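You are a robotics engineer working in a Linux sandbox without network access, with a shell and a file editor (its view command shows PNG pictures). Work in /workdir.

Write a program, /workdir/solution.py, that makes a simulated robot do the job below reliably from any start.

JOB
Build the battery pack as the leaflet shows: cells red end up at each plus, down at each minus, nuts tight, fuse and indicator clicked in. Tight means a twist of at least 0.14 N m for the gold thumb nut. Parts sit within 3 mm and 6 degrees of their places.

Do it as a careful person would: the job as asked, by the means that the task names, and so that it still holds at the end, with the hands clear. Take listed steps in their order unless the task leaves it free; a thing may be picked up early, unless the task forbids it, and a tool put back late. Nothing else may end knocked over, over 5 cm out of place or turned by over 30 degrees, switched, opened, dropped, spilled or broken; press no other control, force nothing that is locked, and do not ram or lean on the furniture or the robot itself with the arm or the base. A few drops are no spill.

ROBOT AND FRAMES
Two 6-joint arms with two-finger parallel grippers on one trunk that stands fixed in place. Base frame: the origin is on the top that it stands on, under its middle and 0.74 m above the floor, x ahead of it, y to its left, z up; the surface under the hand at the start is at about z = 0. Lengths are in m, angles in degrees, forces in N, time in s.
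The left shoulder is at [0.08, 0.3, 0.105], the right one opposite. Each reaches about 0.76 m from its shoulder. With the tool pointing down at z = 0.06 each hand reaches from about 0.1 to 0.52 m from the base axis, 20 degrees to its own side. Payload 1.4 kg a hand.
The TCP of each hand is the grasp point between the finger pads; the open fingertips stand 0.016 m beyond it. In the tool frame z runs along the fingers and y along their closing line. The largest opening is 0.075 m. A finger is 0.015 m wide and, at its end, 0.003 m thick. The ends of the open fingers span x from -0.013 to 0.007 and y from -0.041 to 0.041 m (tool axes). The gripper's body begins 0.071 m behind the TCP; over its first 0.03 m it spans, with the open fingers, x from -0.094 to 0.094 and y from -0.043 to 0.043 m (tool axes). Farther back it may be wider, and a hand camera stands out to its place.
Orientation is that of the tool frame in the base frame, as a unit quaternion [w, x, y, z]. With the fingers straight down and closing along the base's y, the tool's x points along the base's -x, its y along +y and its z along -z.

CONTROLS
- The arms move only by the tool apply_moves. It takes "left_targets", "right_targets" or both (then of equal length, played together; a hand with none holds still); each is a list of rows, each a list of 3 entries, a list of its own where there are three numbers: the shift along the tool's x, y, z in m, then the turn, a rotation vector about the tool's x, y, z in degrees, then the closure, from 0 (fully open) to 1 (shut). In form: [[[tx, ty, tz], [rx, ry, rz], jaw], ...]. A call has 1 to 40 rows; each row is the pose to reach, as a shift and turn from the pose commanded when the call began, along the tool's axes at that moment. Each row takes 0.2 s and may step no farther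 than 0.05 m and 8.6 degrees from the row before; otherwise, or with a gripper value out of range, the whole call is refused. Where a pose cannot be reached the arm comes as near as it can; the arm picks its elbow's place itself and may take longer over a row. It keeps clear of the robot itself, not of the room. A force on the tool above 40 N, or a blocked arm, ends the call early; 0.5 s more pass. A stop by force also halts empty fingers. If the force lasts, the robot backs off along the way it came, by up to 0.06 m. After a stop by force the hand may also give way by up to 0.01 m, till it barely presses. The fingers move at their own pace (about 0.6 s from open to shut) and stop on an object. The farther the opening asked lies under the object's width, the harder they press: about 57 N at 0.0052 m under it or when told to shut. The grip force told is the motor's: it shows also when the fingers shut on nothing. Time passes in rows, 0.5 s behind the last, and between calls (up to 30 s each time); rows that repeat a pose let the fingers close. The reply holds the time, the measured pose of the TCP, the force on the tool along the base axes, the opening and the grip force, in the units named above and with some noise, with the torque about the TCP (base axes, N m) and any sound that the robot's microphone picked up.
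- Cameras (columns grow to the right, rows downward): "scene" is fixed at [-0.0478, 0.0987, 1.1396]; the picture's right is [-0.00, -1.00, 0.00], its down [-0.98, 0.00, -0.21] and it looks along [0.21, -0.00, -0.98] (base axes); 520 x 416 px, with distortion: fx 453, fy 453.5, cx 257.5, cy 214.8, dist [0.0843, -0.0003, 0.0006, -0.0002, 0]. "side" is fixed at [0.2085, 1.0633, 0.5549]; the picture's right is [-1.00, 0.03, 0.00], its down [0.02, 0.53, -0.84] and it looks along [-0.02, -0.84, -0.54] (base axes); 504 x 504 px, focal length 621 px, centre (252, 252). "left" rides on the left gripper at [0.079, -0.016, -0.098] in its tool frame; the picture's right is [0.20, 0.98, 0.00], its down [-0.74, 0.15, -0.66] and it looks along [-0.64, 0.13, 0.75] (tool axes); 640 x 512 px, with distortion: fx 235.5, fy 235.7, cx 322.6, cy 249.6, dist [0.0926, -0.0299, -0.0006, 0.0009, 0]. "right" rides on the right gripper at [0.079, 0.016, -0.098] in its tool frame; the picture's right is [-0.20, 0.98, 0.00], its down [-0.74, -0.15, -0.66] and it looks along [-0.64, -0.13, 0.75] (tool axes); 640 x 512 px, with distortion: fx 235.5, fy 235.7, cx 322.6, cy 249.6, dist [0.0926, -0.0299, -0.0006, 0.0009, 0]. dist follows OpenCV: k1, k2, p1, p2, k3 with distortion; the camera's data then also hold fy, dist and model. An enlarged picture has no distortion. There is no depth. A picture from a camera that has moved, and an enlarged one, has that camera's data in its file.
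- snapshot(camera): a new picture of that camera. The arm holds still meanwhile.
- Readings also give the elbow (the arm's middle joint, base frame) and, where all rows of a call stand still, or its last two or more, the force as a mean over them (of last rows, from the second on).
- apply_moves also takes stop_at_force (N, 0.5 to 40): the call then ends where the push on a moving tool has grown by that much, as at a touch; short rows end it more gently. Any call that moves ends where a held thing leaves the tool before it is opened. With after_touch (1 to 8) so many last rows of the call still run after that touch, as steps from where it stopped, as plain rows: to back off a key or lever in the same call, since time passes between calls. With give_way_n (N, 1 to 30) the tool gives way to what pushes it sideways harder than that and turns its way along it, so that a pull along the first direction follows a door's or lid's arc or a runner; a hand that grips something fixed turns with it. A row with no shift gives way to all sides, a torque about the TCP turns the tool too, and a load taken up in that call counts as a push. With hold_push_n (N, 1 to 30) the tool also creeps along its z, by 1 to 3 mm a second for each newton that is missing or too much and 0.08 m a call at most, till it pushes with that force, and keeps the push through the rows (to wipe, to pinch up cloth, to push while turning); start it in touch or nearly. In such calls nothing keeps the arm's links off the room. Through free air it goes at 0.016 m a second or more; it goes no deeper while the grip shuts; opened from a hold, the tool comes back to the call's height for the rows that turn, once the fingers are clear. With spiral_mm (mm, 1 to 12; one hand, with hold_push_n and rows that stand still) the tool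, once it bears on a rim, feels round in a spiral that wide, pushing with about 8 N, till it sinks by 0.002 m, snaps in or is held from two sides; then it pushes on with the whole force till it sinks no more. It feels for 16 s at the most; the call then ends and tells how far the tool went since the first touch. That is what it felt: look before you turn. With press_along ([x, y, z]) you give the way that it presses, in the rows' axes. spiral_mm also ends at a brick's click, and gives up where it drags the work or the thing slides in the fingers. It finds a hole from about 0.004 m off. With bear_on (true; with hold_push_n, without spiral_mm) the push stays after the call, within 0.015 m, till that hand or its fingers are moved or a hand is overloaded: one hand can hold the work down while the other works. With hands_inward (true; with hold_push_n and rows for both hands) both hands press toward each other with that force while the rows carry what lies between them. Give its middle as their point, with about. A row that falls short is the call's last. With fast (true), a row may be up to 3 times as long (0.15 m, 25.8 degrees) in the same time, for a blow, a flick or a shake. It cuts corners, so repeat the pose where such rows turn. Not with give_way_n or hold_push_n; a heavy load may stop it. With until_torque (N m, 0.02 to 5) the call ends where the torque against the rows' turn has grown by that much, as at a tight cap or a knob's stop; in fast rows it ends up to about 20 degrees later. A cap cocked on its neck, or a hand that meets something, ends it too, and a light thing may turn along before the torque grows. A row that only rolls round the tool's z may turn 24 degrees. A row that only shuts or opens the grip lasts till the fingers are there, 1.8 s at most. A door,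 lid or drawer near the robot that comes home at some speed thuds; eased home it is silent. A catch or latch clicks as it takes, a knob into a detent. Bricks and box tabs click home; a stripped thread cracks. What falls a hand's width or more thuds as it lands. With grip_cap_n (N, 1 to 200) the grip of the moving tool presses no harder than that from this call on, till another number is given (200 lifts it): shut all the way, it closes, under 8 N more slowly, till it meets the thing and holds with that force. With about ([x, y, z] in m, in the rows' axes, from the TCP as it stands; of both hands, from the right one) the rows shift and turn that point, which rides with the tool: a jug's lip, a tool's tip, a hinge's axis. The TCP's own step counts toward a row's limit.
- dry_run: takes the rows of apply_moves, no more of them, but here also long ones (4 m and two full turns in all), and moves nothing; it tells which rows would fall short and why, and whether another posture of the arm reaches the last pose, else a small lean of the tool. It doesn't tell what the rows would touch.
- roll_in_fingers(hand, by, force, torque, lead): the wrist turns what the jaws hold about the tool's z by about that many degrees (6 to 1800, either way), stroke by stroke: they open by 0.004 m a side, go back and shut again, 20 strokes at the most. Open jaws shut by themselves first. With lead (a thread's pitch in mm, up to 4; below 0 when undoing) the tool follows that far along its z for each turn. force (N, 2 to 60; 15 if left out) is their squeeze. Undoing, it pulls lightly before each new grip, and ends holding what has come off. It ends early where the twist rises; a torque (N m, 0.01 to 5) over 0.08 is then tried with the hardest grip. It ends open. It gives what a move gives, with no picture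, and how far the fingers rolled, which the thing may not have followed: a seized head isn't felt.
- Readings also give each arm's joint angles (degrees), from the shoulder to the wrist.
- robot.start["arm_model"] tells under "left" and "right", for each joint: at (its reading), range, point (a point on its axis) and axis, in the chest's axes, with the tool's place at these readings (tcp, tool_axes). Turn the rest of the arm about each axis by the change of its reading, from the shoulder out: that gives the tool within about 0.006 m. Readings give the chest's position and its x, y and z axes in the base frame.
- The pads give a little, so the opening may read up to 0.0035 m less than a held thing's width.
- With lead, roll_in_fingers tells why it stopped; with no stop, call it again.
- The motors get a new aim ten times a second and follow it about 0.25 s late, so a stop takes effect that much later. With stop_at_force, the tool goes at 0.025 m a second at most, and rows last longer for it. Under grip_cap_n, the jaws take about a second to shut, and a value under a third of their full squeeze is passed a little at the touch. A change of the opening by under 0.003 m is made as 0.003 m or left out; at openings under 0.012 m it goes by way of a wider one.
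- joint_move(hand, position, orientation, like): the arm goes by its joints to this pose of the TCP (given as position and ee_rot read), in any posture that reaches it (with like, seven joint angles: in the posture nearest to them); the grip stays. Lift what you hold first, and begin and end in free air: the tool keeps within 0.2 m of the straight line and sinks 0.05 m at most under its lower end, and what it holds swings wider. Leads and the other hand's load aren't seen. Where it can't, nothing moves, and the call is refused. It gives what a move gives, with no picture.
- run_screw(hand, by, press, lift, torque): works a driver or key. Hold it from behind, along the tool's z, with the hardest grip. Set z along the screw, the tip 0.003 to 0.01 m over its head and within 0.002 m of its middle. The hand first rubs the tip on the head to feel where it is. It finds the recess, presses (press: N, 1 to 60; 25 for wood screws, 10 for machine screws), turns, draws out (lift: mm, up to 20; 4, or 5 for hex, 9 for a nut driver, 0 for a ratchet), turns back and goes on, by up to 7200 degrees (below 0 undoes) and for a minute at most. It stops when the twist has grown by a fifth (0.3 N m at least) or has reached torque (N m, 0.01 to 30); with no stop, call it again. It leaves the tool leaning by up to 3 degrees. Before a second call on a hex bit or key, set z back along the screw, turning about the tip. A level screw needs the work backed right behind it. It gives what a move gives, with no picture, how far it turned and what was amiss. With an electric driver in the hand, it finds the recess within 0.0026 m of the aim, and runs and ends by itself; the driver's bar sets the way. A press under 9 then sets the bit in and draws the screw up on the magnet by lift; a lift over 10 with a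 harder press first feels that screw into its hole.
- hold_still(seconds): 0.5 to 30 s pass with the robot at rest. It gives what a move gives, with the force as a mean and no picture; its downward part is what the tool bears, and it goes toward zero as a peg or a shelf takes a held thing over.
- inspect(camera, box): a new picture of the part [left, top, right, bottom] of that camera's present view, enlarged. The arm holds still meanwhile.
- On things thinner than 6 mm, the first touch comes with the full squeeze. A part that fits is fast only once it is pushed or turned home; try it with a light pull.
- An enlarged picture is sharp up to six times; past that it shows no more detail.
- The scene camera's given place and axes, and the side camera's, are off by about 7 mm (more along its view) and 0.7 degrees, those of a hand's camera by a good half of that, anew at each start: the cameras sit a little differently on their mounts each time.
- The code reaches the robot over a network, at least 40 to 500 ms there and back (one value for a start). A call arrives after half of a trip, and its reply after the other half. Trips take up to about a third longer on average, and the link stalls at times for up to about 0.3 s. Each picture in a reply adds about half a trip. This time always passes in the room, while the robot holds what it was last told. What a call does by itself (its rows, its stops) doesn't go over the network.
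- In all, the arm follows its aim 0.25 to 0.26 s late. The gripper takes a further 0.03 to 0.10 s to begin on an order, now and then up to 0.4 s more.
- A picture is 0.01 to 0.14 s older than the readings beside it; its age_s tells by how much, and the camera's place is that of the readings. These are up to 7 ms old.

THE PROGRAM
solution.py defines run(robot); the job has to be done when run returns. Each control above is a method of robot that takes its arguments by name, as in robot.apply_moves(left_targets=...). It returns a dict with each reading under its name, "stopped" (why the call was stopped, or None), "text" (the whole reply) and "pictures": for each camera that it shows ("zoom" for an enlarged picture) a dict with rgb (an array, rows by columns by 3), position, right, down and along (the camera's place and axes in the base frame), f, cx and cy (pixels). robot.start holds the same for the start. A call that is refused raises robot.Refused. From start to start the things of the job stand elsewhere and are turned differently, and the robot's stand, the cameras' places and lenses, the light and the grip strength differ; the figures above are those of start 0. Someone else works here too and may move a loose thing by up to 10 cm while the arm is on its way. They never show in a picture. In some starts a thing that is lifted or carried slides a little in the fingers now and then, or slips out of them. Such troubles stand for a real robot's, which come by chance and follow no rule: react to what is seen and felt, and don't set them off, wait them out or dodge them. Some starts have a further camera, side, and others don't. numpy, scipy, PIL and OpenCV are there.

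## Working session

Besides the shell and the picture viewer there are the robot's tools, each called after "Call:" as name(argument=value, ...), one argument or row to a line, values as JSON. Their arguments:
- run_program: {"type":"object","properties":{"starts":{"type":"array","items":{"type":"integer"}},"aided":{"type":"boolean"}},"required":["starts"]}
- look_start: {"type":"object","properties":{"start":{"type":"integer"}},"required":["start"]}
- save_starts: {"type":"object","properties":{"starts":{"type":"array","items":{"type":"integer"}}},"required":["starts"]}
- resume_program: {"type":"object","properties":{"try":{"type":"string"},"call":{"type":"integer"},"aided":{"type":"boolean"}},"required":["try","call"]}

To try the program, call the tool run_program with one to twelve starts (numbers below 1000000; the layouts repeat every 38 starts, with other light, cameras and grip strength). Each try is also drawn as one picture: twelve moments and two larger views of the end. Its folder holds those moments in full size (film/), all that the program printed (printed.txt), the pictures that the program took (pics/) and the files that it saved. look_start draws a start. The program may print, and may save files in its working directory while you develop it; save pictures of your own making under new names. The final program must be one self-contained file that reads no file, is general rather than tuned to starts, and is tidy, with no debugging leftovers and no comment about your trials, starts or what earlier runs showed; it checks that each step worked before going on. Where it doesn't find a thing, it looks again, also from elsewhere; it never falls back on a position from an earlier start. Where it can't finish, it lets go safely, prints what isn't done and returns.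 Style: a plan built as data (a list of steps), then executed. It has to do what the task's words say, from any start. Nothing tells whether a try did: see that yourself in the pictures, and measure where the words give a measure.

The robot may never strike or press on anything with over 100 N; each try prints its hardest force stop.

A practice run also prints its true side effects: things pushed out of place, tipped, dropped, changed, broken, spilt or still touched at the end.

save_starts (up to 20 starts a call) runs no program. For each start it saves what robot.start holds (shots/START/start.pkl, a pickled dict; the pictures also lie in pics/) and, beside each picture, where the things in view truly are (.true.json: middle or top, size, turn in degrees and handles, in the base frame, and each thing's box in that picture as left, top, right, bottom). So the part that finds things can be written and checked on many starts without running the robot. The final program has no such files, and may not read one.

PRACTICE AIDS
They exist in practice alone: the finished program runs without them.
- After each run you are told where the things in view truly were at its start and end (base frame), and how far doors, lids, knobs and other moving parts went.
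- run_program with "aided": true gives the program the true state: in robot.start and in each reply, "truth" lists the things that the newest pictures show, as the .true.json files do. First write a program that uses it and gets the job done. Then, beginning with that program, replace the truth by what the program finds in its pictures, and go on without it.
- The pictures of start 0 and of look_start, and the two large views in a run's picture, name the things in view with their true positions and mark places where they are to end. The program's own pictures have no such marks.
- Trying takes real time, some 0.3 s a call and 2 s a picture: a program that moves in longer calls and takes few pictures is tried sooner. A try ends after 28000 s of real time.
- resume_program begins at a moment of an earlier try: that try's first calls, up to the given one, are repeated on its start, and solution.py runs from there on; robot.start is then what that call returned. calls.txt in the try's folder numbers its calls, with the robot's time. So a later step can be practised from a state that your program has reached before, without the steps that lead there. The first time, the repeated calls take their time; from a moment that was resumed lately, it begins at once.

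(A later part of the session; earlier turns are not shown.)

```bash
cd /workdir; cat src/f_bench.py src/g_eyes.py
```

```text
from scipy import ndimage

from e_arm import *

# --------------------------------------------- the bench: room and routes

FAR, ALOOF = 0.03, 0.045
JOINT_ROOM = 2.0
POLE = Shape([turned(0, 0, [(0, 45), (95, 45)], "none", 10),
              Solid(np.vstack([ring(0, 0, 90, 28, 8), ring(-190, 0, 620, 28, 8)]), "none")])
TURRET = Shape([turned(0, 0, [(0, 44), (70, 44)], "none", 10), block(0, 0, 0, 5, 76, 204, "none")])


GRID = 0.01
GROUND = np.stack(np.meshgrid(np.arange(0, 0.8, GRID), np.arange(-1, 1, GRID), [0.0], indexing="ij"), -1)[:, :, 0]


class Terrain:
    """Heights over the ground's grid, as one obstacle."""

    def __init__(self, heights):
        free = heights[..., None] < np.arange(GRID / 2, 0.5, GRID)
        self.field = ndimage.distance_transform_edt(free, GRID) - GRID / 2
        self.half = np.array(free.shape) * GRID / 2
        self.middle = GROUND[0, 0] + self.half

    def distance(self, points, far):
        cells = ((points - GROUND[0, 0]) / GRID + [0.5, 0.5, 0]).astype(int)
        return np.minimum(self.field[tuple(np.clip(cells, 0, np.array(self.field.shape) - 1).T)], far)


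def backdrop(foot):
    """The heights of a slope, like a leaflet's, that begins so far ahead."""
    return np.clip((GROUND[..., 0] - foot) * 1.63, 0, 0.27)


def ball_chain(joints, count=(7, 7, 3)):
    """Balls along an arm's upper arm, forearm and wrist: their middles and radii."""
    middles = [joints[..., k:k + 1, :] + np.linspace(0, 1, n)[:, None] * (joints[..., k + 1:k + 2, :] - joints[..., k:k + 1, :])
               for k, n in enumerate(count)]
    return np.concatenate(middles, -2), np.repeat(LINK_RADII, count)


def nearest(points, radii, obstacles):
    """For each batch of balls (first axis), its least room from the obstacles, up to FAR."""
    room = np.full(len(points), FAR)
    low, high = points.min(1), points.max(1)
    reach = FAR + float(np.max(radii))
    for shape, T in obstacles:
        middle, half = carry(T, shape.middle), np.abs(T[:3, :3]) @ shape.half + reach
        near = ((low < middle + half) & (high > middle - half)).all(1)
        if near.any():
            d = shape.distance(carry(inv(T), points[near].reshape(-1, 3)), reach).reshape(-1, points.shape[1])
            room[near] = np.minimum(room[near], (d - radii).min(1))
    return room


def from_balls(points, radii, middles, sizes):
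    d2 = (points ** 2).sum(-1)[..., None] - 2 * points @ np.swapaxes(middles, -1, -2) + (middles ** 2).sum(-1)[..., None, :]
    return ((np.sqrt(np.maximum(d2, 0)) - sizes).min(-1) - radii).min(-1)


def spread_over(T, points):
    return points @ np.swapaxes(T[:, :3, :3], 1, 2) + T[:, None, :3, 3]


class Bench:
    """The arms, the things round them, and the room between them."""

    def __init__(self, robot):
        self.robot = robot
        self.belief = Belief()
        self.arms = [Arm(robot, self.belief, side) for side in ("left", "right")]
        self.things, self.lost = [], {}
        self.clutter = Terrain(np.maximum(backdrop(0.4), 0.085 * (GROUND[..., 0] > 0.05)))
        self.bare = np.zeros(GROUND.shape[:2], bool)
        self.rng = np.random.default_rng(0)

    def other(self, arm):
        return self.arms[arm is self.arms[0]]

    def add(self, kind, T, spread):
        """A thing is found: a new one, or one that was lost."""
        for thing in self.lost:
            if thing.kind is kind:
                thing.reset(T, spread)
                self.things += [thing] + self.lost.pop(thing)
                return thing
        self.things.append(Thing(self.belief, kind, T, spread))
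        return self.things[-1]

    def lose(self, thing):
        """Forget where a thing is; what is fitted to the base goes with it."""
        for arm in self.arms:
            if arm.held is thing:
                arm.held = None
        thing.step, thing.examined = None, False
        self.lost[thing] = self.pack()[1:] if thing.kind is BASE else []
        self.things = [other for other in self.things if other is not thing and other not in self.lost[thing]]

    def pack(self):
        return self.all_of(BASE) + [thing for thing in self.things if thing.step]

    def all_of(self, kind):
        return [thing for thing in self.things if thing.kind is kind]

    def obstacles(self, without=()):
        feet = [(TURRET, arm.ends(arm.faults)[0] @ pose(arm.chain.foot)) for arm in self.arms]
        return [(POLE, pose()), (self.clutter, pose())] + feet + [(thing.shape, thing.pose) for thing in self.things if thing not in without]

    def room(self, arm, q, opening, obstacles, load=None, mate=None):
        """The least room (m) round an arm at each of the readings q.

        load is the kind and pose of a part in its tool, mate the other arm's readings and opening."""
        joints, T = arm.posture(np.atleast_2d(q))
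        skin, margins = hand_skin(arm.side, opening)
        if load is not None:
            skin = np.vstack([skin, carry(load[1], load[0].skin)])
            margins = np.r_[margins, np.zeros(len(load[0].skin))]
        points = spread_over(T, skin)
        balls, radii = ball_chain(joints)
        rooms = [(points[..., 2] - margins).min(1), from_balls(points[:, ::4], margins[::4], balls[:, :7], radii[:7]) + 0.004]
        if mate is not None:
            other = self.other(arm)
            its_joints, its_tool = other.posture(mate[0])
            obstacles = obstacles + [(hand_shape(other.side, mate[1]), its_tool)]
            its_balls, its_skin = ball_chain(its_joints), carry(its_tool, hand_skin(other.side, mate[1])[0][::4])
            rooms += [from_balls(points[:, ::4], ALOOF, *its_balls), from_balls(balls, radii + ALOOF, its_skin, np.zeros(1)),
                      from_balls(balls, radii + ALOOF / 2, *its_balls)]
        rooms += [nearest(points, margins, obstacles), nearest(balls[:, 3:], radii[3:] + 0.006, obstacles)]
        return np.min(rooms, 0)

    def own_room(self, arm, q, opening):
        load = None if arm.held is None else (arm.held.kind, arm.held.T)
        other = self.other(arm)
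        return self.room(arm, q, opening, self.obstacles([arm.held]), load, (other.q, other.opening))

    def free_spots(self, kind):
        """Places on the bare table where a part may be stood."""
        spots = GROUND[1::2, 1::2][ndimage.binary_erosion(self.bare, iterations=3)[1::2, 1::2]]
        spots = spots[(spots[:, 0] > 0.1) & (spots[:, 0] < 0.47)]
        room = nearest(spots[:, None] + 0.004 * Z, np.array([kind.shape.half[:2].max() + 0.02]), self.obstacles())
        return spots[room > 0.02][:, :2]

    def leg(self, arm, a, b):
        """Readings at short steps from a to b."""
        T = arm.chain.tool(np.linspace(a, b, 5))
        length = sum(max(far / 0.012, turn / 4.0) for far, turn in map(gap, T, T[1:]))
        return np.linspace(a, b, math.ceil(length) + 2)

    def routes(self, arm, start, goal):
        """Chains of readings from start to goal, the plain ones first."""
        def raised(q, by):
            return q + by * np.array([0, -1, 0.12, 0.25, 0, 0])

        lifts = (0, 3, 7, 12, 20, 30)
        for a, b in sorted(((a, b) for a in lifts for b in lifts), key=lambda ab: sum(ab) + 0.3 * abs(ab[0] - ab[1])):
            yield [start, raised(start, a), raised(goal, b), goal]
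        for _ in range(250):
            a, b = self.rng.choice(lifts, 2)
            via = start + self.rng.uniform(0.2, 0.8, 6) * (goal - start)
            via[1:4] = self.rng.uniform([-45, 70, 30], [15, 125, 85])
            first, last = (raised(q, by) + self.rng.normal(0, by / 4, 6) for q, by in ((start, a), (goal, b)))
            yield [start, first, via, last, goal]

    def route(self, arm, goal, opening, wanted=0.016):
        """Readings from here to the goal that keep clear of everything, and the room at each."""
        ends = np.array([arm.q, goal])
        tips, rooms = arm.chain.tool(ends), self.own_room(arm, ends, opening)
        legs, limits = {}, arm.chain.limits

        def slack(a, b):
            key = a.tobytes() + b.tobytes()
            if key not in legs:
                q = self.leg(arm, a, b)
                T, room = arm.chain.tool(q), self.own_room(arm, q, opening)
                way = np.linalg.norm(
                    (T[:, None, :3] - tips[:, :3]) * [0.04, 0.04, 0.04, 1], axis=(2, 3))
                need = np.minimum((np.minimum(rooms, wanted) - 0.0015 + 0.15 * way).min(1), wanted)
                legs[key] = (q, room, (room - need).min())
            return legs[key]

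        best = (-np.inf, None)
        for chain in self.routes(arm, arm.q, goal):
            chain[1:-1] = [np.clip(q, limits[:, 0] + JOINT_ROOM, limits[:, 1] - JOINT_ROOM) if np.abs(q - end).max() > 1e-9 else end
                           for q, end in zip(chain[1:-1], [chain[0]] * (len(chain) - 3) + [chain[-1]])]
            pairs = [(a, b) for a, b in zip(chain, chain[1:]) if a is not b]
            least = np.inf
            for a, b in sorted(pairs, key=lambda ab: np.abs(ab[0] - ab[1]).max()):
                least = min(least, slack(a, b)[2])
                if least <= best[0]:
                    break
            else:
                best = (least, [slack(a, b) for a, b in pairs])
                if least >= 0:
                    break
        if best[0] < -0.007:
            raise Trouble(f"no clear way for the {arm.side} arm")
        return best[1]

    def travel(self, arm, goal, opening=None):
        """Take an arm to the readings goal by a clear way, slowly where there is little room."""
        arm.take_aim()
        wide = arm.opening if opening is None else int(round(opening / MM))
        aims = [arm.aim]
        legs = self.route(arm, goal, max(wide, arm.opening) if arm.held is None and wide < arm.opening - 25 else wide)
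        for q, room, _ in legs:
            T = arm.chain.tool(q)
            pace = np.clip(1.6 * np.minimum(room[1:], room[:-1]), 0.012, ROW_SHIFT)
            rows = np.r_[0, np.cumsum([max(far / step, turn / min(ROW_TURN, 350 * step))
                                       for (far, turn), step in zip(map(gap, T, T[1:]), pace)])]
            share = np.interp(np.linspace(0, rows[-1], math.ceil(rows[-1] + 1e-6) + 1), rows, np.linspace(0, 1, len(q)))
            for s in share[1:]:
                aim = arm.chain.tool(q[0] + s * (q[-1] - q[0]))
                far, turn = gap(aims[-1], aim)
                aims += ([blend(aims[-1], aim, 0.5)] if far > 0.049 or turn > 8.5 else []) + [aim]
        if opening is not None:
            arm.jaw = float(np.clip(1 - opening / FULL_OPENING, 0, 1))
        arm.trim = np.zeros(6)
        arm.follow(aims[1:])
import itertools

from f_bench import *

# ------------------------------------------------------------------ looking

FINEST = 5000.0
GOOD_FIT, SURE_FIT = 0.6, 0.7
ABOVE_FINGERS = 240
BOX_CORNERS = np.array(list(itertools.product((-0.5, 0.5), repeat=3)))


def corners_of(things):
    return np.vstack([carry(thing.pose, thing.shape.corners) for thing in things])


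def tempered(fit, shape):
    """A fit with the trust taken out that small errors of the shape and the lens don't allow."""
    ray = carry(fit.T, shape.middle)
    ray_own = fit.T[:3, :3].T @ unit(ray)
    floor = spread_of(0.1, 0.06 + 0.006 / shape.radius)
    floor[:3, :3] += np.outer(ray_own, ray_own) * (np.linalg.norm(ray) * 0.00008 / shape.radius) ** 2
    A = adjoint(pose(shape.middle))
    keep = np.linalg.inv(np.eye(6) + fit.information @ A @ floor @ A.T)
    information = keep @ fit.information
    return Fit(fit.T, (information + information.T) / 2, keep @ fit.pull, fit.score, fit.count)


class Eyes:
    """Takes pictures and tells the belief what they show."""

    def __init__(self, bench):
        self.bench, self.robot, self.belief = bench, bench.robot, bench.belief
        self.cameras = {arm.side: arm.camera for arm in bench.arms}
        self.lenses = {name: View(picture) for name, picture in self.robot.start["pictures"].items()}
        for name, view in self.lenses.items():
            if name not in self.cameras:
                self.cameras[name] = Body(self.belief, view.told, spread_of((7, 7, 12), 0.7))

    def picture(self, name, box=None):
        if box is None:
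            view = View(self.robot.snapshot(camera=name)["pictures"][name])
        else:
            view = View(self.robot.inspect(camera=name, box=box)["pictures"]["zoom"])
        for arm in self.bench.arms:
            if arm.side == name:
                arm.moved_to(arm.chain.solve(view.told @ inv(CAMERA_MOUNTS[name])))
        view.name, view.pose = name, self.cameras[name].pose
        return view

    def panorama(self, name, tiles=3):
        """All that a camera sees, pieced together from enlarged pictures."""
        size = self.lenses[name].size
        span = size / tiles + 6
        corners = np.array(list(itertools.product(np.linspace(0, 1, tiles), repeat=2))) * (size - 1 - span)
        views = [self.picture(name, [int(v) for v in np.r_[corner, corner + span]]) for corner in corners]
        f = views[len(views) // 2].f[0]
        low = np.min([-view.c / view.f * f for view in views], 0)
        high = np.max([(view.size - view.c) / view.f * f for view in views], 0)
        width, height = (high - low).astype(int)
        total, weight = np.zeros((height, width, 3), np.float32), np.zeros((height, width, 1), np.float32)
        for view in views:
            warp = np.c_[np.diag(f / view.f), -view.c * f / view.f - low]
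            share = cv2.distanceTransform(np.pad(np.ones(view.size[::-1] - 2, np.uint8), 1), cv2.DIST_C, 3)
            share = cv2.warpAffine(share, warp, (width, height))[..., None]
            total += cv2.warpAffine(view.rgb, warp, (width, height), borderMode=cv2.BORDER_REPLICATE) * share
            weight += share
        x, y, z, position = views[-1].told[:3].T
        whole = View({"rgb": np.where(weight > 0, total / np.maximum(weight, 1e-6), 128).astype(np.uint8), "position": position,
                      "right": x, "down": y, "along": z, "f": f, "cx": -low[0], "cy": -low[1]})
        whole.name, whole.pose = name, self.cameras[name].pose
        return whole

    def close_up(self, name, points, margin=0.008):
        """A picture of the part of a camera's view that holds the points."""
        lens = self.lenses[name]
        local = carry(inv(self.cameras[name].pose), points)
        uv = np.clip(lens.pixels(local), 0, lens.size - 1)
        per_metre = lens.f[0] / max(np.median(local[:, 2]), 0.05)
        share = ((np.ptp(uv, axis=0) + 2 * margin * per_metre) / lens.size).max()
        size = lens.size * max(share, per_metre / FINEST, 1 / 6)
        if share > 0.9:
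            return self.picture(name)
        corner = np.clip((uv.min(0) + uv.max(0) - size) / 2, 0, lens.size - 1 - size)
        return self.picture(name, [int(v) for v in np.r_[corner, corner + size]])

    def arm_hiders(self, arms, seer=None):
        found = []
        for arm in arms:
            hand = hand_shape(arm.side, arm.opening)
            if arm.side == seer:
                found.append((Shape(hand.solids[:8]), arm.pose, 0.0015))
            else:
                found += [(hand, arm.pose, 0.0015), (arm.limbs(), pose(), 0.0)]
        return found

    def hiders(self, thing, arms, seer=None):
        """What may stand between a camera and a thing: shapes with their poses and margins."""
        return [(other.shape, other.pose, 0.0012) for other in self.bench.things
                if other is not thing and gap(other.pose, thing.pose)[0] < 0.3] + self.arm_hiders(arms, seer)

    def hiders_for(self, name, thing):
        back = inv(self.cameras[name].pose)
        return [(shape, back @ T, grow) for shape, T, grow in self.hiders(thing, self.bench.arms, name)]

    def fit(self, view, thing, extra):
        frame = self.cameras[view.name].frame().inverse() @ thing.frame()
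        fit = fit_shape(view, thing.shape, frame.T, self.belief.spread(frame) + extra, self.hiders_for(view.name, thing))
        return frame, tempered(fit, thing.shape)

    def measure(self, view, thing, doubts):
        """Find a thing in a picture; if it isn't where it was, allow for each of the doubts in turn."""
        camera = self.cameras[view.name]
        best = None
        for doubt in doubts:
            frame, fit = self.fit(view, thing, doubt)
            if best is None or fit.score > best[1].score + 0.04:
                best = (frame, fit, doubt)
            if fit.score > 0.8:
                break
        frame, fit, doubt = best
        if fit.score < GOOD_FIT or fit.count < 25:
            return fit
        if self.belief.surprise(frame, fit) > 4.5:
            thing.loosen(doubt)
        self.belief.learn(lambda: camera.frame().inverse() @ thing.frame(), fit)
        view.pose = camera.pose
        return fit

    def check_fingers(self, arm):
        """Find where a hand's camera sits, from the fingers in its picture; True if they were seen well."""
        hand = hand_shape(arm.side, arm.opening)
        view = self.close_up(arm.side, carry(arm.pose, [[0, -0.055, -0.012], [0, 0.055, -0.012], [0, 0, 0.02]]))
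        tips = Shape(hand.solids[:4] + [block(-20, 0, -70, -36, 90, 140, "none")])

        def relation():
            return arm.camera.frame().inverse() @ arm.frame()

        fit = fit_shape(view, tips, relation().T, self.belief.spread(relation()))
        if fit.score > SURE_FIT:
            self.belief.learn(relation, tempered(fit, Shape(hand.solids[:2])))
        return fit.score > SURE_FIT

    def vantage(self, arm, things, unlike=()):
        """Readings from which an arm's camera sees things well, and from another side than the places unlike."""
        bench, lens, other = self.bench, self.lenses[arm.side], self.bench.other(arm)
        points = corners_of(things)
        middle = (points.min(0) + points.max(0)) / 2
        q = bench.rng.uniform([-100, -45, 50, 0, 45, -110], [100, 55, 140, 84, 135, 110], (40000, 6))
        tools = arm.posture(q)[1]
        cameras = tools @ arm.camera.T
        local = spread_over(inv(cameras), middle + np.ptp(points, axis=0) * BOX_CORNERS)
        uv = lens.pixels(local.reshape(-1, 3)).reshape(len(q), -1, 2)
        rays = cameras[:, :3, 3] - middle
        far = np.linalg.norm(rays, axis=1)
        merit = np.log(np.minimum(far, 0.2) / np.maximum(far, 0.2)) - np.abs(q - arm.q).max(1) / 400 - np.abs(rays[:, 2] / far - 0.65)
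        for place in unlike:
            merit += np.log(np.minimum(np.linalg.norm(np.cross(rays, unit(place - middle)), axis=1) / far, 0.9))
        useful = ((local[..., 2].min(1) > 0.06) & lens.within(uv, 25).all(1) & (uv[..., 1].max(1) < ABOVE_FINGERS)
                  & (tools[:, 2, 3] > 0.11) & (arm.chain.room(q) > 4))
        order = np.flatnonzero(useful)[np.argsort(-merit[useful])][:240]
        order = order[bench.own_room(arm, q[order], arm.opening) > 0.022] if len(order) else order
        best = (-np.inf, None)
        for k in order[:40]:
            if merit[k] < best[0]:
                break
            shares = []
            for thing in things:
                T = inv(cameras[k]) @ thing.pose
                hiders = [(shape, inv(cameras[k]) @ where, grow) for shape, where, grow in self.hiders(thing, [other])]
                shares.append(len(outlines(lens, thing.shape, T, hiders, 1.0)[0]) / max(len(outlines(lens, thing.shape, T, (), 1.0)[0]), 1))
            best = max(best, (merit[k] + 1.5 * np.log(min(shares) + 1e-3), k), key=lambda option: option[0])
        if best[1] is None:
            raise Trouble(f"the {arm.side} hand's camera has no view of the {things[0].kind.name}")
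        return q[best[1]]
```

```bash
cd /workdir; cat src/h_plan.py src/j_work.py
```

```text
import heapq
import itertools

from g_eyes import *

# ------------------------------------------------- which hand holds it how

JAW_SPARE = 0.016
HOVER, AIR_BACK = 0.035, 0.04
EXCHANGE_COST = 5.0


def in_mm(length):
    return int(round(length / MM))


def strain(room):
    """The cost of coming so near a joint's limit (degrees)."""
    return np.where(room > JOINT_ROOM, np.maximum(9 - room, 0) ** 2 / 25 + 0.2 / (1 + np.abs(room) / 10), np.inf)


def crowding(room):
    """The cost of having so little room (m)."""
    return np.where(room > -0.0012, (np.maximum(0.005 - room, 0) / 0.003) ** 2, np.inf)


def backed(T, way):
    return T @ pose((0, 0, -way))


def raised(T, way):
    return shifted(T, way * Z)


class Hold:
    """An arm's grip on a part that is at a place; grasp is the tool's pose in the part's frame."""

    def __init__(self, arm, grip, place, twin, cost):
        self.arm, self.grip, self.place, self.twin, self.cost = arm, grip, place, twin, cost
        self.grasp = twin @ grip.T
        self.tool = place @ self.grasp
        self.opening = grip.width + JAW_SPARE
        self.in_air = False


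class Planner:
    """Finds the holds by which a part gets from where it is to its seat, changing hands or grips if it must."""

    def __init__(self, bench, thing):
        self.bench, self.thing, self.kind = bench, thing, thing.kind
        self.obstacles = bench.obstacles([thing])
        self.banks, self.tables = {}, {}

    def strains(self, arm, grip, places, away, way):
        """For each place and twin of the part, the strain of holding it there and going so far away."""
        tools = places[:, None] @ self.kind.twins @ grip.T
        cost = np.full(tools.shape[:2], np.inf)
        near = arm.chain.room(arm.chain.solve(tools)) > -7
        if near.any():
            q = arm.readings_for(np.stack([tools[near], away(tools[near], way)]))
            cost[near] = strain(arm.chain.room(q).min(0)) + np.abs(q[0, :, 5]) / 600
        return cost

    def crowded(self, hold, lift):
        """The cost of the want of room to take a part up from a place, or to put it there."""
        arm, room = hold.arm, self.bench.room
        q = arm.readings_for(np.array([raised(hold.tool, h) for h in (0, 0.012, 0.026, lift)]))
        least = room(arm, q, in_mm(hold.opening), self.obstacles + [(self.kind.shape, hold.place)]).min()
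        if least > -0.0012:
            least = min(least, room(arm, q[:1], in_mm(hold.grip.width), self.obstacles)[0],
                        room(arm, q[-1:], in_mm(hold.grip.width), self.obstacles, (self.kind, inv(hold.grasp)))[0] + 0.003)
        return float(crowding(least))

    def hold_at(self, arm, grip, place, lift):
        """The best of an arm's holds with one grip at a place."""
        cost = self.strains(arm, grip, place[None], raised, lift)[0]
        best = None
        for k in np.argsort(cost):
            if cost[k] >= (best.cost if best else np.inf):
                break
            hold = Hold(arm, grip, place, self.kind.twins[k], cost[k])
            hold.cost += self.crowded(hold, lift)
            if hold.cost < (best.cost if best else np.inf):
                best = hold
        return best

    def bank(self, where):
        """Places at which the part may change hands."""
        if where not in self.banks:
            rng = self.bench.rng
            if where == "air":
                count = 12000 // len(self.kind.twins) + 600
                middles = rng.uniform([0.16, -0.14, 0.11], [0.42, 0.14, 0.26], (count, 3))
                places = pose(middles, Rotation.random(count, rng).as_matrix()) @ pose(-self.kind.shape.middle)
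            else:
                rest = min(self.kind.rests, key=lambda rest: angle(rest[2, :3], self.thing.pose[2, :3]))
                if self.kind is CELL and abs(rest[2, 2]) < 0.5:
                    rest = self.kind.rests[0]
                yaws = [0] if self.kind.round else range(0, 360 // len(self.kind.twins), 20)
                places = np.array([flat(x, y, 0, yaw) @ rest for x, y in self.bench.free_spots(self.kind) for yaw in yaws])
            self.banks[where] = places.reshape(-1, 4, 4)
        return self.banks[where]

    def table(self, where, arm, grip):
        key = (where, arm, grip)
        if key not in self.tables:
            away, way = (backed, AIR_BACK) if where == "air" else (raised, HOVER)
            self.tables[key] = self.strains(arm, grip, self.bank(where), away, way)
        return self.tables[key]

    def on_table(self, giver, taker):
        """The holds for standing the part on a free spot and taking it anew."""
        cost = self.table("table", *giver).min(1, initial=np.inf) + self.table("table", *taker).min(1, initial=np.inf)
        best = (np.inf, None, None)
        for k in np.argsort(cost)[:6]:
            if cost[k] + 0.3 < best[0]:
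                put = self.hold_at(*giver, self.bank("table")[k], HOVER)
                take = put and self.hold_at(*taker, self.bank("table")[k], HOVER)
                if take and put.cost + take.cost < best[0]:
                    best = (put.cost + take.cost, put, take)
        return best

    def hands_apart(self, giver, taker):
        """For each twin of the taker's grip, the cost of the want of room between the hands and round the part."""
        (first, held), (second, grip) = giver, taker
        tools = self.kind.twins @ grip.T
        least = np.inf
        for shut, wide in ((held.width, grip.width + JAW_SPARE), (held.width + JAW_SPARE, grip.width)):
            skin, margins = hand_skin(second.side, in_mm(wide))
            others = [(hand_shape(first.side, in_mm(shut)), held.T)] + [(self.kind.shape, pose())] * (wide > grip.width)
            least = np.minimum(least, nearest(spread_over(tools, skin), margins, others) - 0.002)
        return crowding(least)

    def in_air(self, giver, taker):
        """The holds for passing the part from hand to hand."""
        best = (np.inf, None, None)
        apart = self.hands_apart(giver, taker)
        if np.isinf(apart).all():
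            return best
        twins, count = self.kind.twins, len(self.kind.twins)
        gives, takes = self.table("air", *giver), self.table("air", *taker)
        useful = np.flatnonzero(np.isfinite(gives.min(1) + takes.min(1)))
        cost = gives[useful, :, None] + takes[useful, None, :] + apart[(np.arange(count) - np.arange(count)[:, None]) % count]
        cost += 4 * self.bank("air")[useful, 2, 3][:, None, None]
        pairs = cost.reshape(len(useful), count * count)
        for k in np.argsort(pairs.min(1))[:12]:
            i, j = divmod(pairs[k].argmin(), count)
            if pairs[k].min() + 0.3 < best[0]:
                place = self.bank("air")[useful[k]] @ twins[i]
                give, take = Hold(*giver, place, twins[0], 0), Hold(*taker, place, twins[(j - i) % count], 0)
                total = pairs[k].min() + self.crowded_in_air(give, take)
                best = min(best, (total, give, take), key=lambda option: option[0])
        return best

    def crowded_in_air(self, give, take):
        q = [hold.arm.readings_for(np.array([hold.tool, backed(hold.tool, AIR_BACK)])) for hold in (give, take)]
        least = np.inf
        for hold, own, mate, theirs in ((give, q[0], take, q[1]), (take, q[1], give, q[0])):
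            wide, load = in_mm(hold.opening), (self.kind, inv(hold.grasp))
            least = min(least, self.bench.room(hold.arm, own, wide, self.obstacles, load).min() - 0.012,
                        self.bench.room(hold.arm, own, wide, [], None, (theirs[0], in_mm(mate.grip.width))).min())
        return float(crowding(least))

    def chain(self, seat, lift):
        """The cheapest holds, in turn, from where the part is to the seat: taken, then given up and taken anew, then seated."""
        arms, thing = self.bench.arms, self.thing
        holder = thing.parent if isinstance(thing.parent, Arm) else None
        nodes = [(arm, grip) for arm in arms for grip in self.kind.grips]
        if holder:
            own = Grip(inv(thing.T), holder.grip.width, holder.grip.depth, holder.grip.cost)
            starts = [Hold(holder, own, thing.pose, np.eye(4), 0.0)]
        else:
            starts = [hold for hold in (self.hold_at(*node, thing.pose, HOVER) for node in nodes) if hold]
        last = nodes + [(holder, own)] if holder else nodes
        ends = {node: self.hold_at(*node, seat, lift) for node in last}
        ends = {node: hold for node, hold in ends.items() if hold}
        if not starts or not ends:
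            raise Trouble(f"no hand can {'seat' if starts else 'take'} the {self.kind.name}")
        least = min(hold.cost + node[1].cost for node, hold in ends.items())

        def to_go(node):
            return min(ends[node].cost if node in ends else np.inf, EXCHANGE_COST + least)

        order = itertools.count()
        queue = [(hold.cost + hold.grip.cost + to_go((hold.arm, hold.grip)), next(order), hold.cost + hold.grip.cost, [hold], None)
                 for hold in starts]
        heapq.heapify(queue)
        reached, tried, best = set(), 0, (np.inf, None)
        while queue and queue[0][0] + tried / 60 < best[0] and tried < 1500:
            _, _, cost, holds, coming = heapq.heappop(queue)
            node = (holds[-1].arm, holds[-1].grip)
            if coming is None and node not in reached:
                reached.add(node)
                if node in ends and cost + ends[node].cost < best[0]:
                    best = (cost + ends[node].cost, holds + [ends[node]])
                for other in nodes if len(holds) < 7 else ():
                    for way in (self.in_air,) * (other[0] is not node[0]) + (self.on_table,):
                        rough = cost + EXCHANGE_COST + other[1].cost + 0.5
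                        heapq.heappush(queue, (rough + to_go(other), next(order), cost, holds, (way, other)))
            elif coming is not None and coming[1] not in reached:
                way, other = coming
                extra, give, take = way(node, other)
                tried += 1
                if take:
                    give.in_air = way == self.in_air
                    cost += EXCHANGE_COST + other[1].cost + extra
                    heapq.heappush(queue, (cost + to_go(other), next(order), cost, holds + [give, take], None))
        self.tried = tried
        if best[1] is None:
            raise Trouble(f"no way was found to bring the {self.kind.name} to its seat")
        self.total = best[0]
        return best[1]
from i_find import *

# -------------------------------------------------------------- the handwork

PARKED = np.array([-60.0, -32, 108, 80, 90, 0])
SEEN, HIDDEN, MISSING = "seen", "hidden", "missing"


class Moved(Trouble):
    """A thing is not quite where the plan took it to be."""


def doubts_about(thing):
    """How far a thing may have gone since it was last seen: a little, or more."""
    if isinstance(thing.parent, Arm):
        A = adjoint(inv(thing.T) @ pose((0, 0, 0.008)))
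        return [A @ spread_of(*sizes) @ A.T for sizes in (((1.2, 0.4, 1.2), (1, 2, 1)), ((4, 0.6, 4), (2, 10, 2)))]
    R = thing.pose[:3, :3]
    yaw = 0.01 if thing.kind.round and abs(R[2, 2]) > 0.9 else 1
    if thing.step:
        return [spread_of(0.3, (0.3, 0.3, 0.2 * yaw), R), spread_of((1, 1, 3), (2, 2, yaw), R)]
    return [spread_of((1.5, 1.5, 0.3), (0.3, 0.3, 1.5 * yaw), R), spread_of((10, 10, 1.5), (1.5, 1.5, 12 * yaw), R)]


def box_round(points, margin):
    return np.vstack([points + margin, points - margin])


class Hands:
    """Takes parts up, passes them on and puts them down, looking at each stage."""

    def __init__(self, bench, eyes):
        self.bench, self.eyes = bench, eyes

    def look(self, arm, things, points=None):
        """Measure things with a hand's camera, and tell for each whether it is seen, hidden or missing."""
        view = self.eyes.close_up(arm.side, corners_of(things) if points is None else points, 0.014)
        found = []
        for thing in things:
            fit = self.eyes.measure(view, thing, doubts_about(thing))
            found.append(HIDDEN if fit.count < 25 else SEEN if fit.score >= GOOD_FIT else MISSING)
        return found

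    def park(self, arm):
        if np.abs(arm.q - PARKED).max() > 6:
            self.bench.travel(arm, PARKED)

    def go(self, arm, T, opening=None):
        q = arm.readings_for(T)
        if arm.chain.room(q) < 0.3:
            raise Moved(f"the {arm.side} arm doesn't reach")
        self.bench.travel(arm, q, opening)

    def visit(self, arm, things, unlike=()):
        """Take an arm to where its camera sees things well; False if there is no such place."""
        for _ in range(3):
            try:
                self.bench.travel(arm, self.eyes.vantage(arm, things, unlike))
                return True
            except Trouble:
                self.back_off(arm)
        return False

    def back_off(self, arm):
        """Draw a hand straight back from whatever it is close to."""
        for _ in range(3):
            aims = [arm.pose, raised(arm.pose, 0.025), backed(arm.pose, 0.025)]
            q = arm.readings_for(np.array(aims))
            room = self.bench.own_room(arm, q, arm.opening) + [0.001, 0.002, 0] - (arm.chain.room(q) < [-9, 0.5, 0.5])
            if room[0] > 0.012 or room.argmax() == 0:
                return
            arm.glide(aims[room.argmax()], 0.006)

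    def sight(self, arm, thing):
        """Look at the part that a hand is about to take, till it is seen to keep still."""
        first = before = carry(thing.pose, thing.shape.corners)
        for _ in range(6):
            found = self.look(arm, [thing])[0]
            if found != SEEN:
                break
            now = carry(thing.pose, thing.shape.corners)
            if np.linalg.norm(now - first, axis=1).max() > 0.014:
                raise Moved(f"the {thing.kind.name} lies a little elsewhere")
            if np.linalg.norm(now - before, axis=1).max() < 0.002:
                return
            before = now
        if not isinstance(thing.parent, Arm):
            self.bench.lose(thing)
        raise Trouble(f"the {thing.kind.name} is not where it was")

    def grasp(self, hold, thing, away, way):
        """Come in on a part from so far away, and shut the fingers on it."""
        arm = hold.arm

        def tool(distance):
            return away(thing.pose @ hold.grasp, distance)

        self.go(arm, tool(way), hold.opening)
        self.sight(arm, thing)
        arm.glide(tool(0.02), 0.008)
        arm.settle(tool(0.02), within=0.001, tries=2)
        self.sight(arm, thing)
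        arm.glide(tool(0), 0.005)
        arm.settle(tool(0), within=0.0009, tries=3)
        arm.set_jaws(0, grip_cap_n=200)
        if not -0.0045 < arm.width - hold.grip.width < 0.003:
            width = in_mm(arm.width)
            arm.set_jaws(hold.opening)
            arm.glide(away(arm.pose, way), 0.008)
            thing.examined = False
            thing.loosen(doubts_about(thing)[1])
            raise Trouble(f"the fingers shut to {width} mm on the {thing.kind.name}")
        pads, meant = pose((0, 0, 0.016 - hold.grip.depth)), inv(hold.grasp)
        slip = offset(pads, inv(arm.pose) @ thing.pose @ hold.grasp @ pads) * [1, 0, 1, 0, 1, 0]
        T = nudge(pads, slip) @ inv(pads) @ meant
        A = adjoint(inv(T) @ pads)
        thing.reset(T, A @ spread_of((0.7, 0.3, 0.7), (1, 1.5, 1)) @ A.T, arm)
        arm.held, arm.grip = thing, hold.grip

    def check_grip(self, arm):
        thing = arm.held
        if arm.width < arm.grip.width - 0.006:
            self.bench.lose(thing)
            raise Trouble(f"the {thing.kind.name} has slipped out")

    def check_held(self, arm):
        self.check_grip(arm)
        self.look(arm, [arm.held])

    def release(self, arm, parent=None):
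        arm.held.attach(parent)
        arm.held = None
        arm.set_jaws(arm.grip.width + JAW_SPARE)

    def take(self, hold, thing):
        arm = hold.arm
        self.park(self.bench.other(arm))
        self.grasp(hold, thing, raised, HOVER)
        arm.glide(raised(arm.pose, HOVER), 0.006)
        self.check_held(arm)

    def stand(self, hold, thing):
        """Put a held part down on the table."""
        arm, place = hold.arm, hold.place @ hold.twin
        self.park(self.bench.other(arm))
        self.go(arm, raised(hold.tool, HOVER))
        self.check_held(arm)
        tool = place @ inv(thing.T)
        arm.glide(raised(tool, 0.008), 0.008)
        arm.settle(raised(tool, 0.008), within=0.001, tries=2)
        arm.glide(raised(tool, -0.005), 0.003)
        self.release(arm)
        thing.reset(shifted(place, (thing.pose - place)[:3, 3] * [1, 1, 0]), 2 * doubts_about(thing)[0])
        arm.glide(raised(arm.pose, HOVER), 0.006)
        self.sight(arm, thing)

    def put_away(self, arm):
        """Stand a held part on a free spot."""
        thing = arm.held
        planner, node = Planner(self.bench, thing), (arm, Grip(inv(thing.T), arm.grip.width, arm.grip.depth))
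        hold = planner.on_table(node, node)[1]
        if hold is None:
            raise Trouble(f"there is no place to put the {thing.kind.name} down")
        self.stand(hold, thing)

    def pass_on(self, give, take, thing):
        """Pass a held part to the other hand."""
        giver, taker = give.arm, take.arm
        self.park(taker)
        self.go(giver, give.tool)
        self.check_held(giver)
        self.grasp(take, thing, backed, AIR_BACK)
        giver.held = None
        giver.set_jaws(give.opening)
        giver.glide(backed(giver.pose, AIR_BACK), 0.008)
        self.check_held(taker)

    def fetch(self, things, seat, lift):
        """Bring one of the things into a hold from which it can be seated; gives that hold and the thing."""
        for _ in range(12):
            holds, thing = self.first_chain(things, seat, lift)
            things = [thing]
            if not isinstance(thing.parent, Arm):
                self.take(holds[0], thing)
            elif len(holds) == 2:
                return holds[1], thing
            elif holds[1].in_air:
                self.pass_on(holds[1], holds[2], thing)
            else:
                self.stand(holds[1], thing)
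        raise Trouble(f"the {things[0].kind.name} does not come into a good grip")

    def first_chain(self, things, seat, lift):
        for thing in things:
            try:
                return Planner(self.bench, thing).chain(seat, lift), thing
            except Trouble:
                if thing is things[-1]:
                    raise
```

```bash
cd /workdir; cat src/l_job.py dev/tail.py dev/build.py
```

```text
from k_seat import *

# ----------------------------------------------------------------- the plan

class Step:
    """One line of the plan: an action on the part of a kind whose seat is a pose on another part.

    Heights over the seat (mm): clear of the pack, the mouth where the part enters, and where it may be let go,
    give or take the spare. play is how far it may be to the side and still enter."""

    def __init__(self, text, action, kind, on, seat, clear=0, mouth=0, let_go=0, spare=2.5, play=1.0):
        self.text, self.action, self.kind, self.on, self.seat = text, action, kind, on, seat
        self.clear, self.mouth, self.let_go, self.spare, self.play = (v * MM for v in (clear, mouth, let_go, spare, play))


def make_plan():
    cell = dict(clear=73, mouth=14, let_go=2, play=1.2)
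    nut_height = PLATE_TOP + CELL_LENGTH + BRIDGE_HEIGHT
    plan = [Step(f"cell red end up at plus {k + 1}", "seat", CELL, BASE, at(x, 0, PLATE_TOP), **cell)
            for k, x in enumerate(POCKETS[::2])]
    plan += [Step(f"cell red end down at minus {k + 1}", "seat", CELL, BASE, at(x, 0, PLATE_TOP + CELL_LENGTH, rot(X, 180)), **cell)
             for k, x in enumerate(POCKETS[1::2])]
    plan += [Step("spacer over the cells", "seat", SPACER, BASE, at(0, 0, POST_TOP), 54, 44, 1, play=0.8),
             Step("bridge on the cells", "seat", BRIDGE, BASE, at(0, 0, PLATE_TOP + CELL_LENGTH), 30, 19, 1, play=0.8)]
    plan += [Step(f"nut {k + 1} on its stud", "screw_on", NUT, BASE, at(STUDS[k], 0, nut_height), 21, 9, 5.5, 2.0, 0.8) for k in (0, 1)]
    plan += [Step(f"nut {k + 1} tight", "tighten", NUT, BASE, at(STUDS[k], 0, nut_height)) for k in (1, 0, 1)]
    plan += [Step("fuse clicked in", "click_in", FUSE, BRIDGE, at(FUSE_X, 0, BRIDGE_HEIGHT - FUSE_PINS), 19, 7, 4, 1.6, 0.5),
             Step("indicator clicked in", "click_in", INDICATOR, BRIDGE, at(INDICATOR_X, 0, BRIDGE_HEIGHT - INDICATOR_PLUG),
                  19, 6, 3.5, 1.4, 0.6)]
    return plan


OUTLOOKS = (-60, 45, -10, 85, -100, 20, -35)
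TRIES = 8


class Job:
    """Carries the steps out, and recovers from what goes wrong."""

    def __init__(self, robot):
        self.robot = robot
        self.bench = Bench(robot)
        self.eyes = Eyes(self.bench)
        self.finder, self.hands = Finder(self.bench, self.eyes), Hands(self.bench, self.eyes)
        self.mapped = self.oriented = False

    def swing_to(self, angle):
        for arm in self.bench.arms:
            q = np.r_[angle, PARKED[1:]]
            if np.abs(arm.q - q).max() > 6 and (angle == PARKED[0] or self.bench.own_room(arm, q, arm.opening)[0] > 0):
                self.bench.travel(arm, q)

    def survey(self):
        """Look over the bench with the arms here and there, till nothing is missing."""
        bench, eyes, finder = self.bench, self.eyes, self.finder
        views, first = [], []
        if not self.mapped:
            first = [copy.copy(eyes.lenses["scene"])]
            first[0].name, first[0].arms = "scene", finder.arms_in("scene")
        for k, angle in enumerate(OUTLOOKS):
            self.swing_to(angle)
            views.append(finder.prepared(eyes.panorama("scene")))
            if k == 0 and self.mapped:
                self.recheck(views[0])
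            if k or self.mapped:
                finder.search(views[-2:] if bench.all_of(BASE) else views)
            for name in eyes.cameras:
                if k and name != "scene" and finder.missing():
                    finder.search([finder.prepared(eyes.panorama(name))])
            if not any(kind.grips or kind is BASE or k < 2 and not self.mapped for kind in finder.missing()):
                break
        wanting = [kind.name for kind in finder.missing() if kind not in FIXTURES]
        if bench.all_of(BASE) and not self.mapped:
            finder.map_clutter(views + first)
            self.mapped = finder.disturbed = True
        if wanting:
            print("not found:", ", ".join(wanting))

    def recheck(self, view):
        """Forget the loose things that a view shows to have gone."""
        for thing in list(self.bench.things):
            if thing.parent is None and thing.kind not in FIXTURES:
                frame, fit = self.eyes.fit(view, thing, doubts_about(thing)[0])
                if fit.count >= 25 and fit.score < 0.45:
                    self.bench.lose(thing)

    def get_bearings(self):
        """Let each arm learn its faults from two views of the base, or of what is nearer to it."""
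        bench = self.bench
        for arm in bench.arms:
            self.hands.park(bench.other(arm))
            marks = [thing for thing in bench.things if thing.kind in (BASE, TRAY, SPACER)]
            mark = min(marks, key=lambda thing: np.linalg.norm(thing.pose[:3, 3] - arm.chain.foot) - 0.25 * (thing.kind is BASE))
            places, checked = [], False
            for _ in range(2):
                if self.hands.visit(arm, [mark], places):
                    places.append(arm.camera.pose[:3, 3])
                    checked = checked or self.eyes.check_fingers(arm)
                    if self.hands.look(arm, [mark])[0] == MISSING and mark.kind is BASE:
                        bench.lose(mark)
                        raise Trouble("the base is not where it was")
        self.oriented = True

    def examine(self, thing):
        """See from close by how a part lies."""
        bench = self.bench
        for arm in sorted(bench.arms, key=lambda arm: np.linalg.norm(thing.pose[:3, 3] - arm.chain.foot)):
            self.hands.park(bench.other(arm))
            if self.hands.visit(arm, [thing]):
                view = self.finder.prepared(self.eyes.close_up(arm.side, corners_of([thing]), 0.05))
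                bench.lose(thing)
                if thing not in self.finder.search([view]):
                    raise Trouble(f"the {thing.kind.name} is not where it was")
                break
        thing.examined = True

    def loose(self, kind):
        """The parts of a kind that are still to be fitted: one in hand, else first those most in the way."""
        bench = self.bench
        things = [thing for thing in bench.all_of(kind) if not thing.step]
        if not things:
            raise Trouble(f"no {kind.name} is to be found")
        base = bench.all_of(BASE)[0]
        return [thing for thing in things if thing.parent] or sorted(
            things, key=lambda thing: gap(thing.pose, base.pose)[0] + 0.15 * self.finder.over(TRAY, thing.pose[:3, 3]))

    def fitted_by(self, step):
        return next((thing for thing in self.bench.all_of(step.kind) if thing.step and np.allclose(thing.step.seat, step.seat)), None)

    def bring_in(self, step):
        """Fetch a part and lower it into its seat, still held."""
        things = self.loose(step.kind)
        if not things[0].examined and not things[0].parent:
            self.examine(things[0])
        hold, thing = self.hands.fetch(things, self.bench.all_of(step.on)[0].pose @ step.seat, step.clear)
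        seating = Seating(self.hands, step, thing, hold.arm)
        seating.insert(hold.twin)
        return seating

    def seat(self, step):
        if not self.fitted_by(step):
            seating = self.bring_in(step)
            seating.leave()
            seating.confirm()
        thing = self.fitted_by(step)
        if abs(thing.T[2, 3] - step.seat[2, 3]) > 0.003:
            thing.attach(None)
            thing.step = None
            raise Trouble(f"the {thing.kind.name} sits too high")

    def screw_on(self, step):
        if not self.fitted_by(step):
            seating = self.bring_in(step)
            arm, nut, grasp = seating.arm, seating.thing, inv(seating.thing.T)
            seating.expect(seating.height())
            arm.held = None
            Screwing(self.hands, nut).catch_thread(arm, grasp)
            arm.set_jaws(0.036)
            arm.glide(raised(arm.pose, 0.025), 0.006)
            seating.confirm()
        Screwing(self.hands, self.fitted_by(step)).run_down(-0.0003)

    def tighten(self, step):
        Screwing(self.hands, self.fitted_by(step)).tighten()

    def click_in(self, step):
        thing = self.fitted_by(step)
        if thing:
            seating = Seating(self.hands, step, thing, self.bench.arms[0])
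            seating.seat = step.seat @ min(thing.kind.twins, key=lambda twin: gap(step.seat @ twin, thing.T)[1])
            seating.press_on_top()
        else:
            seating = self.bring_in(step)
            seating.press_held()
            seating.leave(0 if seating.clicked else 0.002)
        seating.confirm()
        if seating.height() > (0.0022 if seating.clicked else 0.0008) or not (seating.clicked or thing):
            raise Trouble(f"the {step.kind.name} has not clicked in")

    def recover(self):
        """Free the hands, see what they still hold, and find what is lost."""
        for arm in self.bench.arms:
            arm.rest()
            if arm.held and arm.width < arm.grip.width - 0.006:
                self.bench.lose(arm.held)
            if not arm.held:
                arm.set_jaws(max(arm.width + 0.012, 0.036) if arm.width < 0.05 else arm.width, grip_cap_n=200)
        for arm in sorted(self.bench.arms, key=lambda arm: bool(arm.held)):
            self.hands.back_off(arm)

    def carry_out(self, step):
        failure = None
        for _ in range(TRIES):
            try:
                if failure:
                    self.recover()
                if any(kind in (BASE, step.kind) for kind in self.finder.missing()) or self.bench.lost or not self.mapped:
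                    self.survey()
                if not self.bench.all_of(BASE):
                    raise Trouble("the base is not to be found")
                if not self.oriented:
                    self.get_bearings()
                return getattr(self, step.action)(step)
            except (Trouble, self.robot.Refused) as trouble:
                failure = trouble
                print(f"{step.text}: {trouble}")
        raise Trouble(str(failure))

    def clear_hands(self):
        """Put down what is still held, and take both arms out of the way."""
        self.recover()
        for arm in self.bench.arms:
            if arm.held:
                self.hands.put_away(arm)
        for arm in self.bench.arms:
            self.hands.park(arm)


def run(robot):
    job, steps = Job(robot), make_plan()
    try:
        while steps:
            job.carry_out(steps[0])
            print("done:", steps.pop(0).text)
    except Trouble as trouble:
        print("gave up:", trouble)
    finally:
        if steps:
            print("not done:", "; ".join(step.text for step in steps))
        try:
            job.clear_hands()
        except (Trouble, robot.Refused) as trouble:
            print("the hands could not be cleared:", trouble)
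# ---- development logging (not part of the final program)
import pickle,time,sys,traceback,builtins
np.set_printoptions(precision=2,suppress=True,linewidth=200)
_log=open('log.txt','w'); _R=[None]; _T0=time.time()
def log(*a): builtins.print('c%d t%.0f'%((_R[0].n,_R[0].t) if _R[0] else (0,0)),*a,file=_log,flush=True)
def print(*a):
    log('>>>',*a)
    if not str(a[0]).startswith('done'): builtins.print(*a)
KINDS=[BASE,CELL,SPACER,BRIDGE,NUT,FUSE,INDICATOR,LEAFLET,TRAY,HOLDER,REST]
class Count:
    def __init__(s,robot,n=0): s._r=robot; s.n=n; s.start=robot.start; s.Refused=robot.Refused; s.t=0
    def __getattr__(s,k):
        f=getattr(s._r,k)
        def g(**a):
            r=f(**a); s.n+=1; s.t=r.get('t',s.t)
            odd={k:v for k,v in r.items() if not k.startswith(('left_','right_','chest','t','pictures','left joints','right joints','stopped','zoom')) and 'times; it' not in k}
            if odd or r.get('stopped'): log('   !!',k,odd,r.get('stopped'))
            return r
        return g
def save(obj,robot,path):
    class P(pickle.Pickler):
        def persistent_id(_,o):
            if o is robot: return 'robot'
            for i,k in enumerate(KINDS):
                if o is k: return ('k',i)
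                if o is k.shape: return ('s',i)
            if isinstance(o,type) and globals().get(o.__name__) is o: return ('c',o.__name__)
    P(open(path,'wb')).dump((obj,robot.n))
def load(path,robot):
    class P(pickle.Unpickler):
        def persistent_load(_,p): return robot if p=='robot' else globals()[p[1]] if p[0]=='c' else KINDS[p[1]] if p[0]=='k' else KINDS[p[1]].shape
    obj,robot.n=P(open(path,'rb')).load(); return obj
def _draw(view,shape,T,others,im,col=(0,255,0)):
    if im is None: im=np.ascontiguousarray(view.rgb[:,:,::-1])
    p=outlines(view,shape,T,others,spacing=6)[0]
    if len(p):
      for u,v in view.pixels(carry(T,p)): cv2.circle(im,(int(round(u*8)),int(round(v*8))),6,col,-1,cv2.LINE_AA,3)
    return im
_look=Hands.look
def look(s,arm,things,points=None):
    e=s.eyes; side=arm.side; m=e.measure; out=[]; st={}
    def measure(v,th,d):
        before=inv(e.cameras[side].pose)@th.pose; f=m(v,th,d); now=inv(e.cameras[side].pose)@th.pose; st['v']=v; st[th]=f
        c=th.shape.middle; dd=(carry(now,c)-carry(before,c))*1000
        if th in things[:2] or th is things[-1] or f.count>=25 and (th.kind is BRIDGE or f.score<.6): out.append('%s %.2f/%d d%.1f a%.1f'%(th.kind.name[:3],f.score,f.count,np.linalg.norm(dd),gap(now,before)[1]))
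        return f
    e.measure=measure
    try: r=_look(s,arm,things,points)
    finally: del e.measure
    im=None; n=s.bench.robot.n
    for th in things: im=_draw(st['v'],th.shape,inv(e.cameras[side].pose)@th.pose,e.hiders_for(side,th),im)
    cv2.imwrite('v%04d.jpg'%n,im); log('    look',side[0],'; '.join(out))
    return r
Hands.look=look
def _name(h):
    T=h.grip.T; return '%s%+d@%d'%(h.arm.side[0].upper(),round(math.degrees(math.atan2(-T[0,2]-T[1,2],-T[2,2]))),(T@[0,0,.012,1])[0 if h.grip.width==.03 else 2]*1000)
_chain=Planner.chain
def chain(s,*a):
    t=time.time(); c=_chain(s,*a); log('  plan',s.kind.name,s.thing.pose[:3,3]*1000,_name(c[0])+''.join(('~' if g.in_air else '_')+_name(t) for g,t in zip(c[1:-1:2],c[2::2])),'%.1f %.0fs'%(s.total,time.time()-t)); return c
Planner.chain=chain
Seating.note=lambda s,tag,h,x: log('   ',tag,'%.1f %.2f'%(h*1000,x*1000),'F',s.arm.force)
Screwing.note=lambda s,a,tw: log('    stroke %d h %.2f'%(a,s.height()*1000),np.array(tw),s.arm.side[0],'tilt %.0f'%angle(s.grasp[:3,2],-Z))
def _fnote(s,kind,clue,found):
    if found: log('  find',kind.name,clue[0],found[0].view.name,' '.join('%.2f@%.2f,%.2f'%(x.merit,*(x.view.pose@x.fit.T)[:2,3]) for x in found[:4]))
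Finder.note=_fnote
_search=Finder.search
def search(s,views):
    new=_search(s,views); v=views[-1]; v.pose=s.eyes.cameras[v.name].pose; im=np.ascontiguousarray(v.rgb[:,:,::-1])
    for th in s.bench.things: im=_draw(v,th.shape,inv(v.pose)@th.pose,s.hiders(v,th),im)
    cv2.imwrite('f%04d.jpg'%s.bench.robot.n,im); log('  found',[t.kind.name for t in new],'missing',[k.name for k in s.missing()]); return new
Finder.search=search
_cf=Eyes.check_fingers
def cf(s,arm):
    r=_cf(s,arm); log('    fingers',arm.side,r,offset(CAMERA_MOUNTS[arm.side],arm.camera.T)*([1000]*3+[57.3]*3)); return r
Eyes.check_fingers=cf
_grasp=Hands.grasp
def grasp(s,hold,thing,*a):
    _grasp(s,hold,thing,*a); log('    gripped w %.1f F %.0f'%(hold.arm.width*1000,hold.arm.reply[hold.arm.side+'_grip_force']))
Hands.grasp=grasp
_carry=Job.carry_out
def carry_out(s,step):
    k=[x.text for x in make_plan()].index(step.text); log('STEP',k,step.text,'real %.0f'%(time.time()-_T0))
    if s.mapped: save(s,s.robot,'s%d_%d.pkl'%(k,s.robot.n))
    _carry(s,step)
Job.carry_out=carry_out
_run=run
def run(robot):
    robot=_R[0]=Count(robot)
    try: _run(robot)
    except Exception: log(traceback.format_exc()); raise
    log('END real %.0f'%(time.time()-_T0)); builtins.print('END calls',robot.n,'t',robot.t,'real %.0f'%(time.time()-_T0))
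def resume(path,first,last=99):
    def go(robot):
        robot=_R[0]=Count(robot); job=load(path,robot); job.bench.clutter=job.bench.clutter
        try:
            for step in make_plan()[first:last]: job.carry_out(step); log('>>> done',step.text)
            job.clear_hands()
        except Exception: log(traceback.format_exc()); raise
    return go
"""python3 dev/build.py [dev|clean] -> solution.py"""
import glob,re,sys
mode=sys.argv[1] if len(sys.argv)>1 else 'dev'
head='''"""Builds the six-cell battery pack as its leaflet shows.

The plan (make_plan) is a list of steps, which Job carries out. Things are found in wide views by colour and outline;
one Kalman filter then keeps their poses together with the faults of the arms and cameras, and is corrected by a close
look at every stage. Holds, changes of hand and routes are planned clear of all that is known to be on the bench.
"""
import copy
import heapq
import itertools
import math
from functools import lru_cache

import cv2
import numpy as np
from scipy import ndimage
from scipy.linalg import block_diag
from scipy.spatial import ConvexHull
from scipy.spatial.transform import Rotation
'''
body=[]
for p in sorted(glob.glob('/workdir/src/[a-z]_*.py')):
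    s=open(p).read(); s=s[s.index('# ---'):]; body.append(s.rstrip()+'\n')
s=head+'\n'+'\n\n'.join(body)
if mode=='clean':
    s=re.sub(r'\n    def note\(self, \*_\):\n        pass\n','',s)
    s=re.sub(r'\n *self\.note\(.*\)(?=\n)','',s)
    s=s.replace('\n\nSeating.note = Screwing.note\n','').replace('        self.tried = tried\n','').replace('        self.total = best[0]\n','')
    assert 'note' not in s
else:
    s+='\n\n'+open('/workdir/dev/tail.py').read()
    if len(sys.argv)>2: s+='\n'+open(sys.argv[2]).read()
open('/workdir/solution.py','w').write(s); compile(s,'solution.py','exec'); print(len(s.split('\n')),'lines')
```

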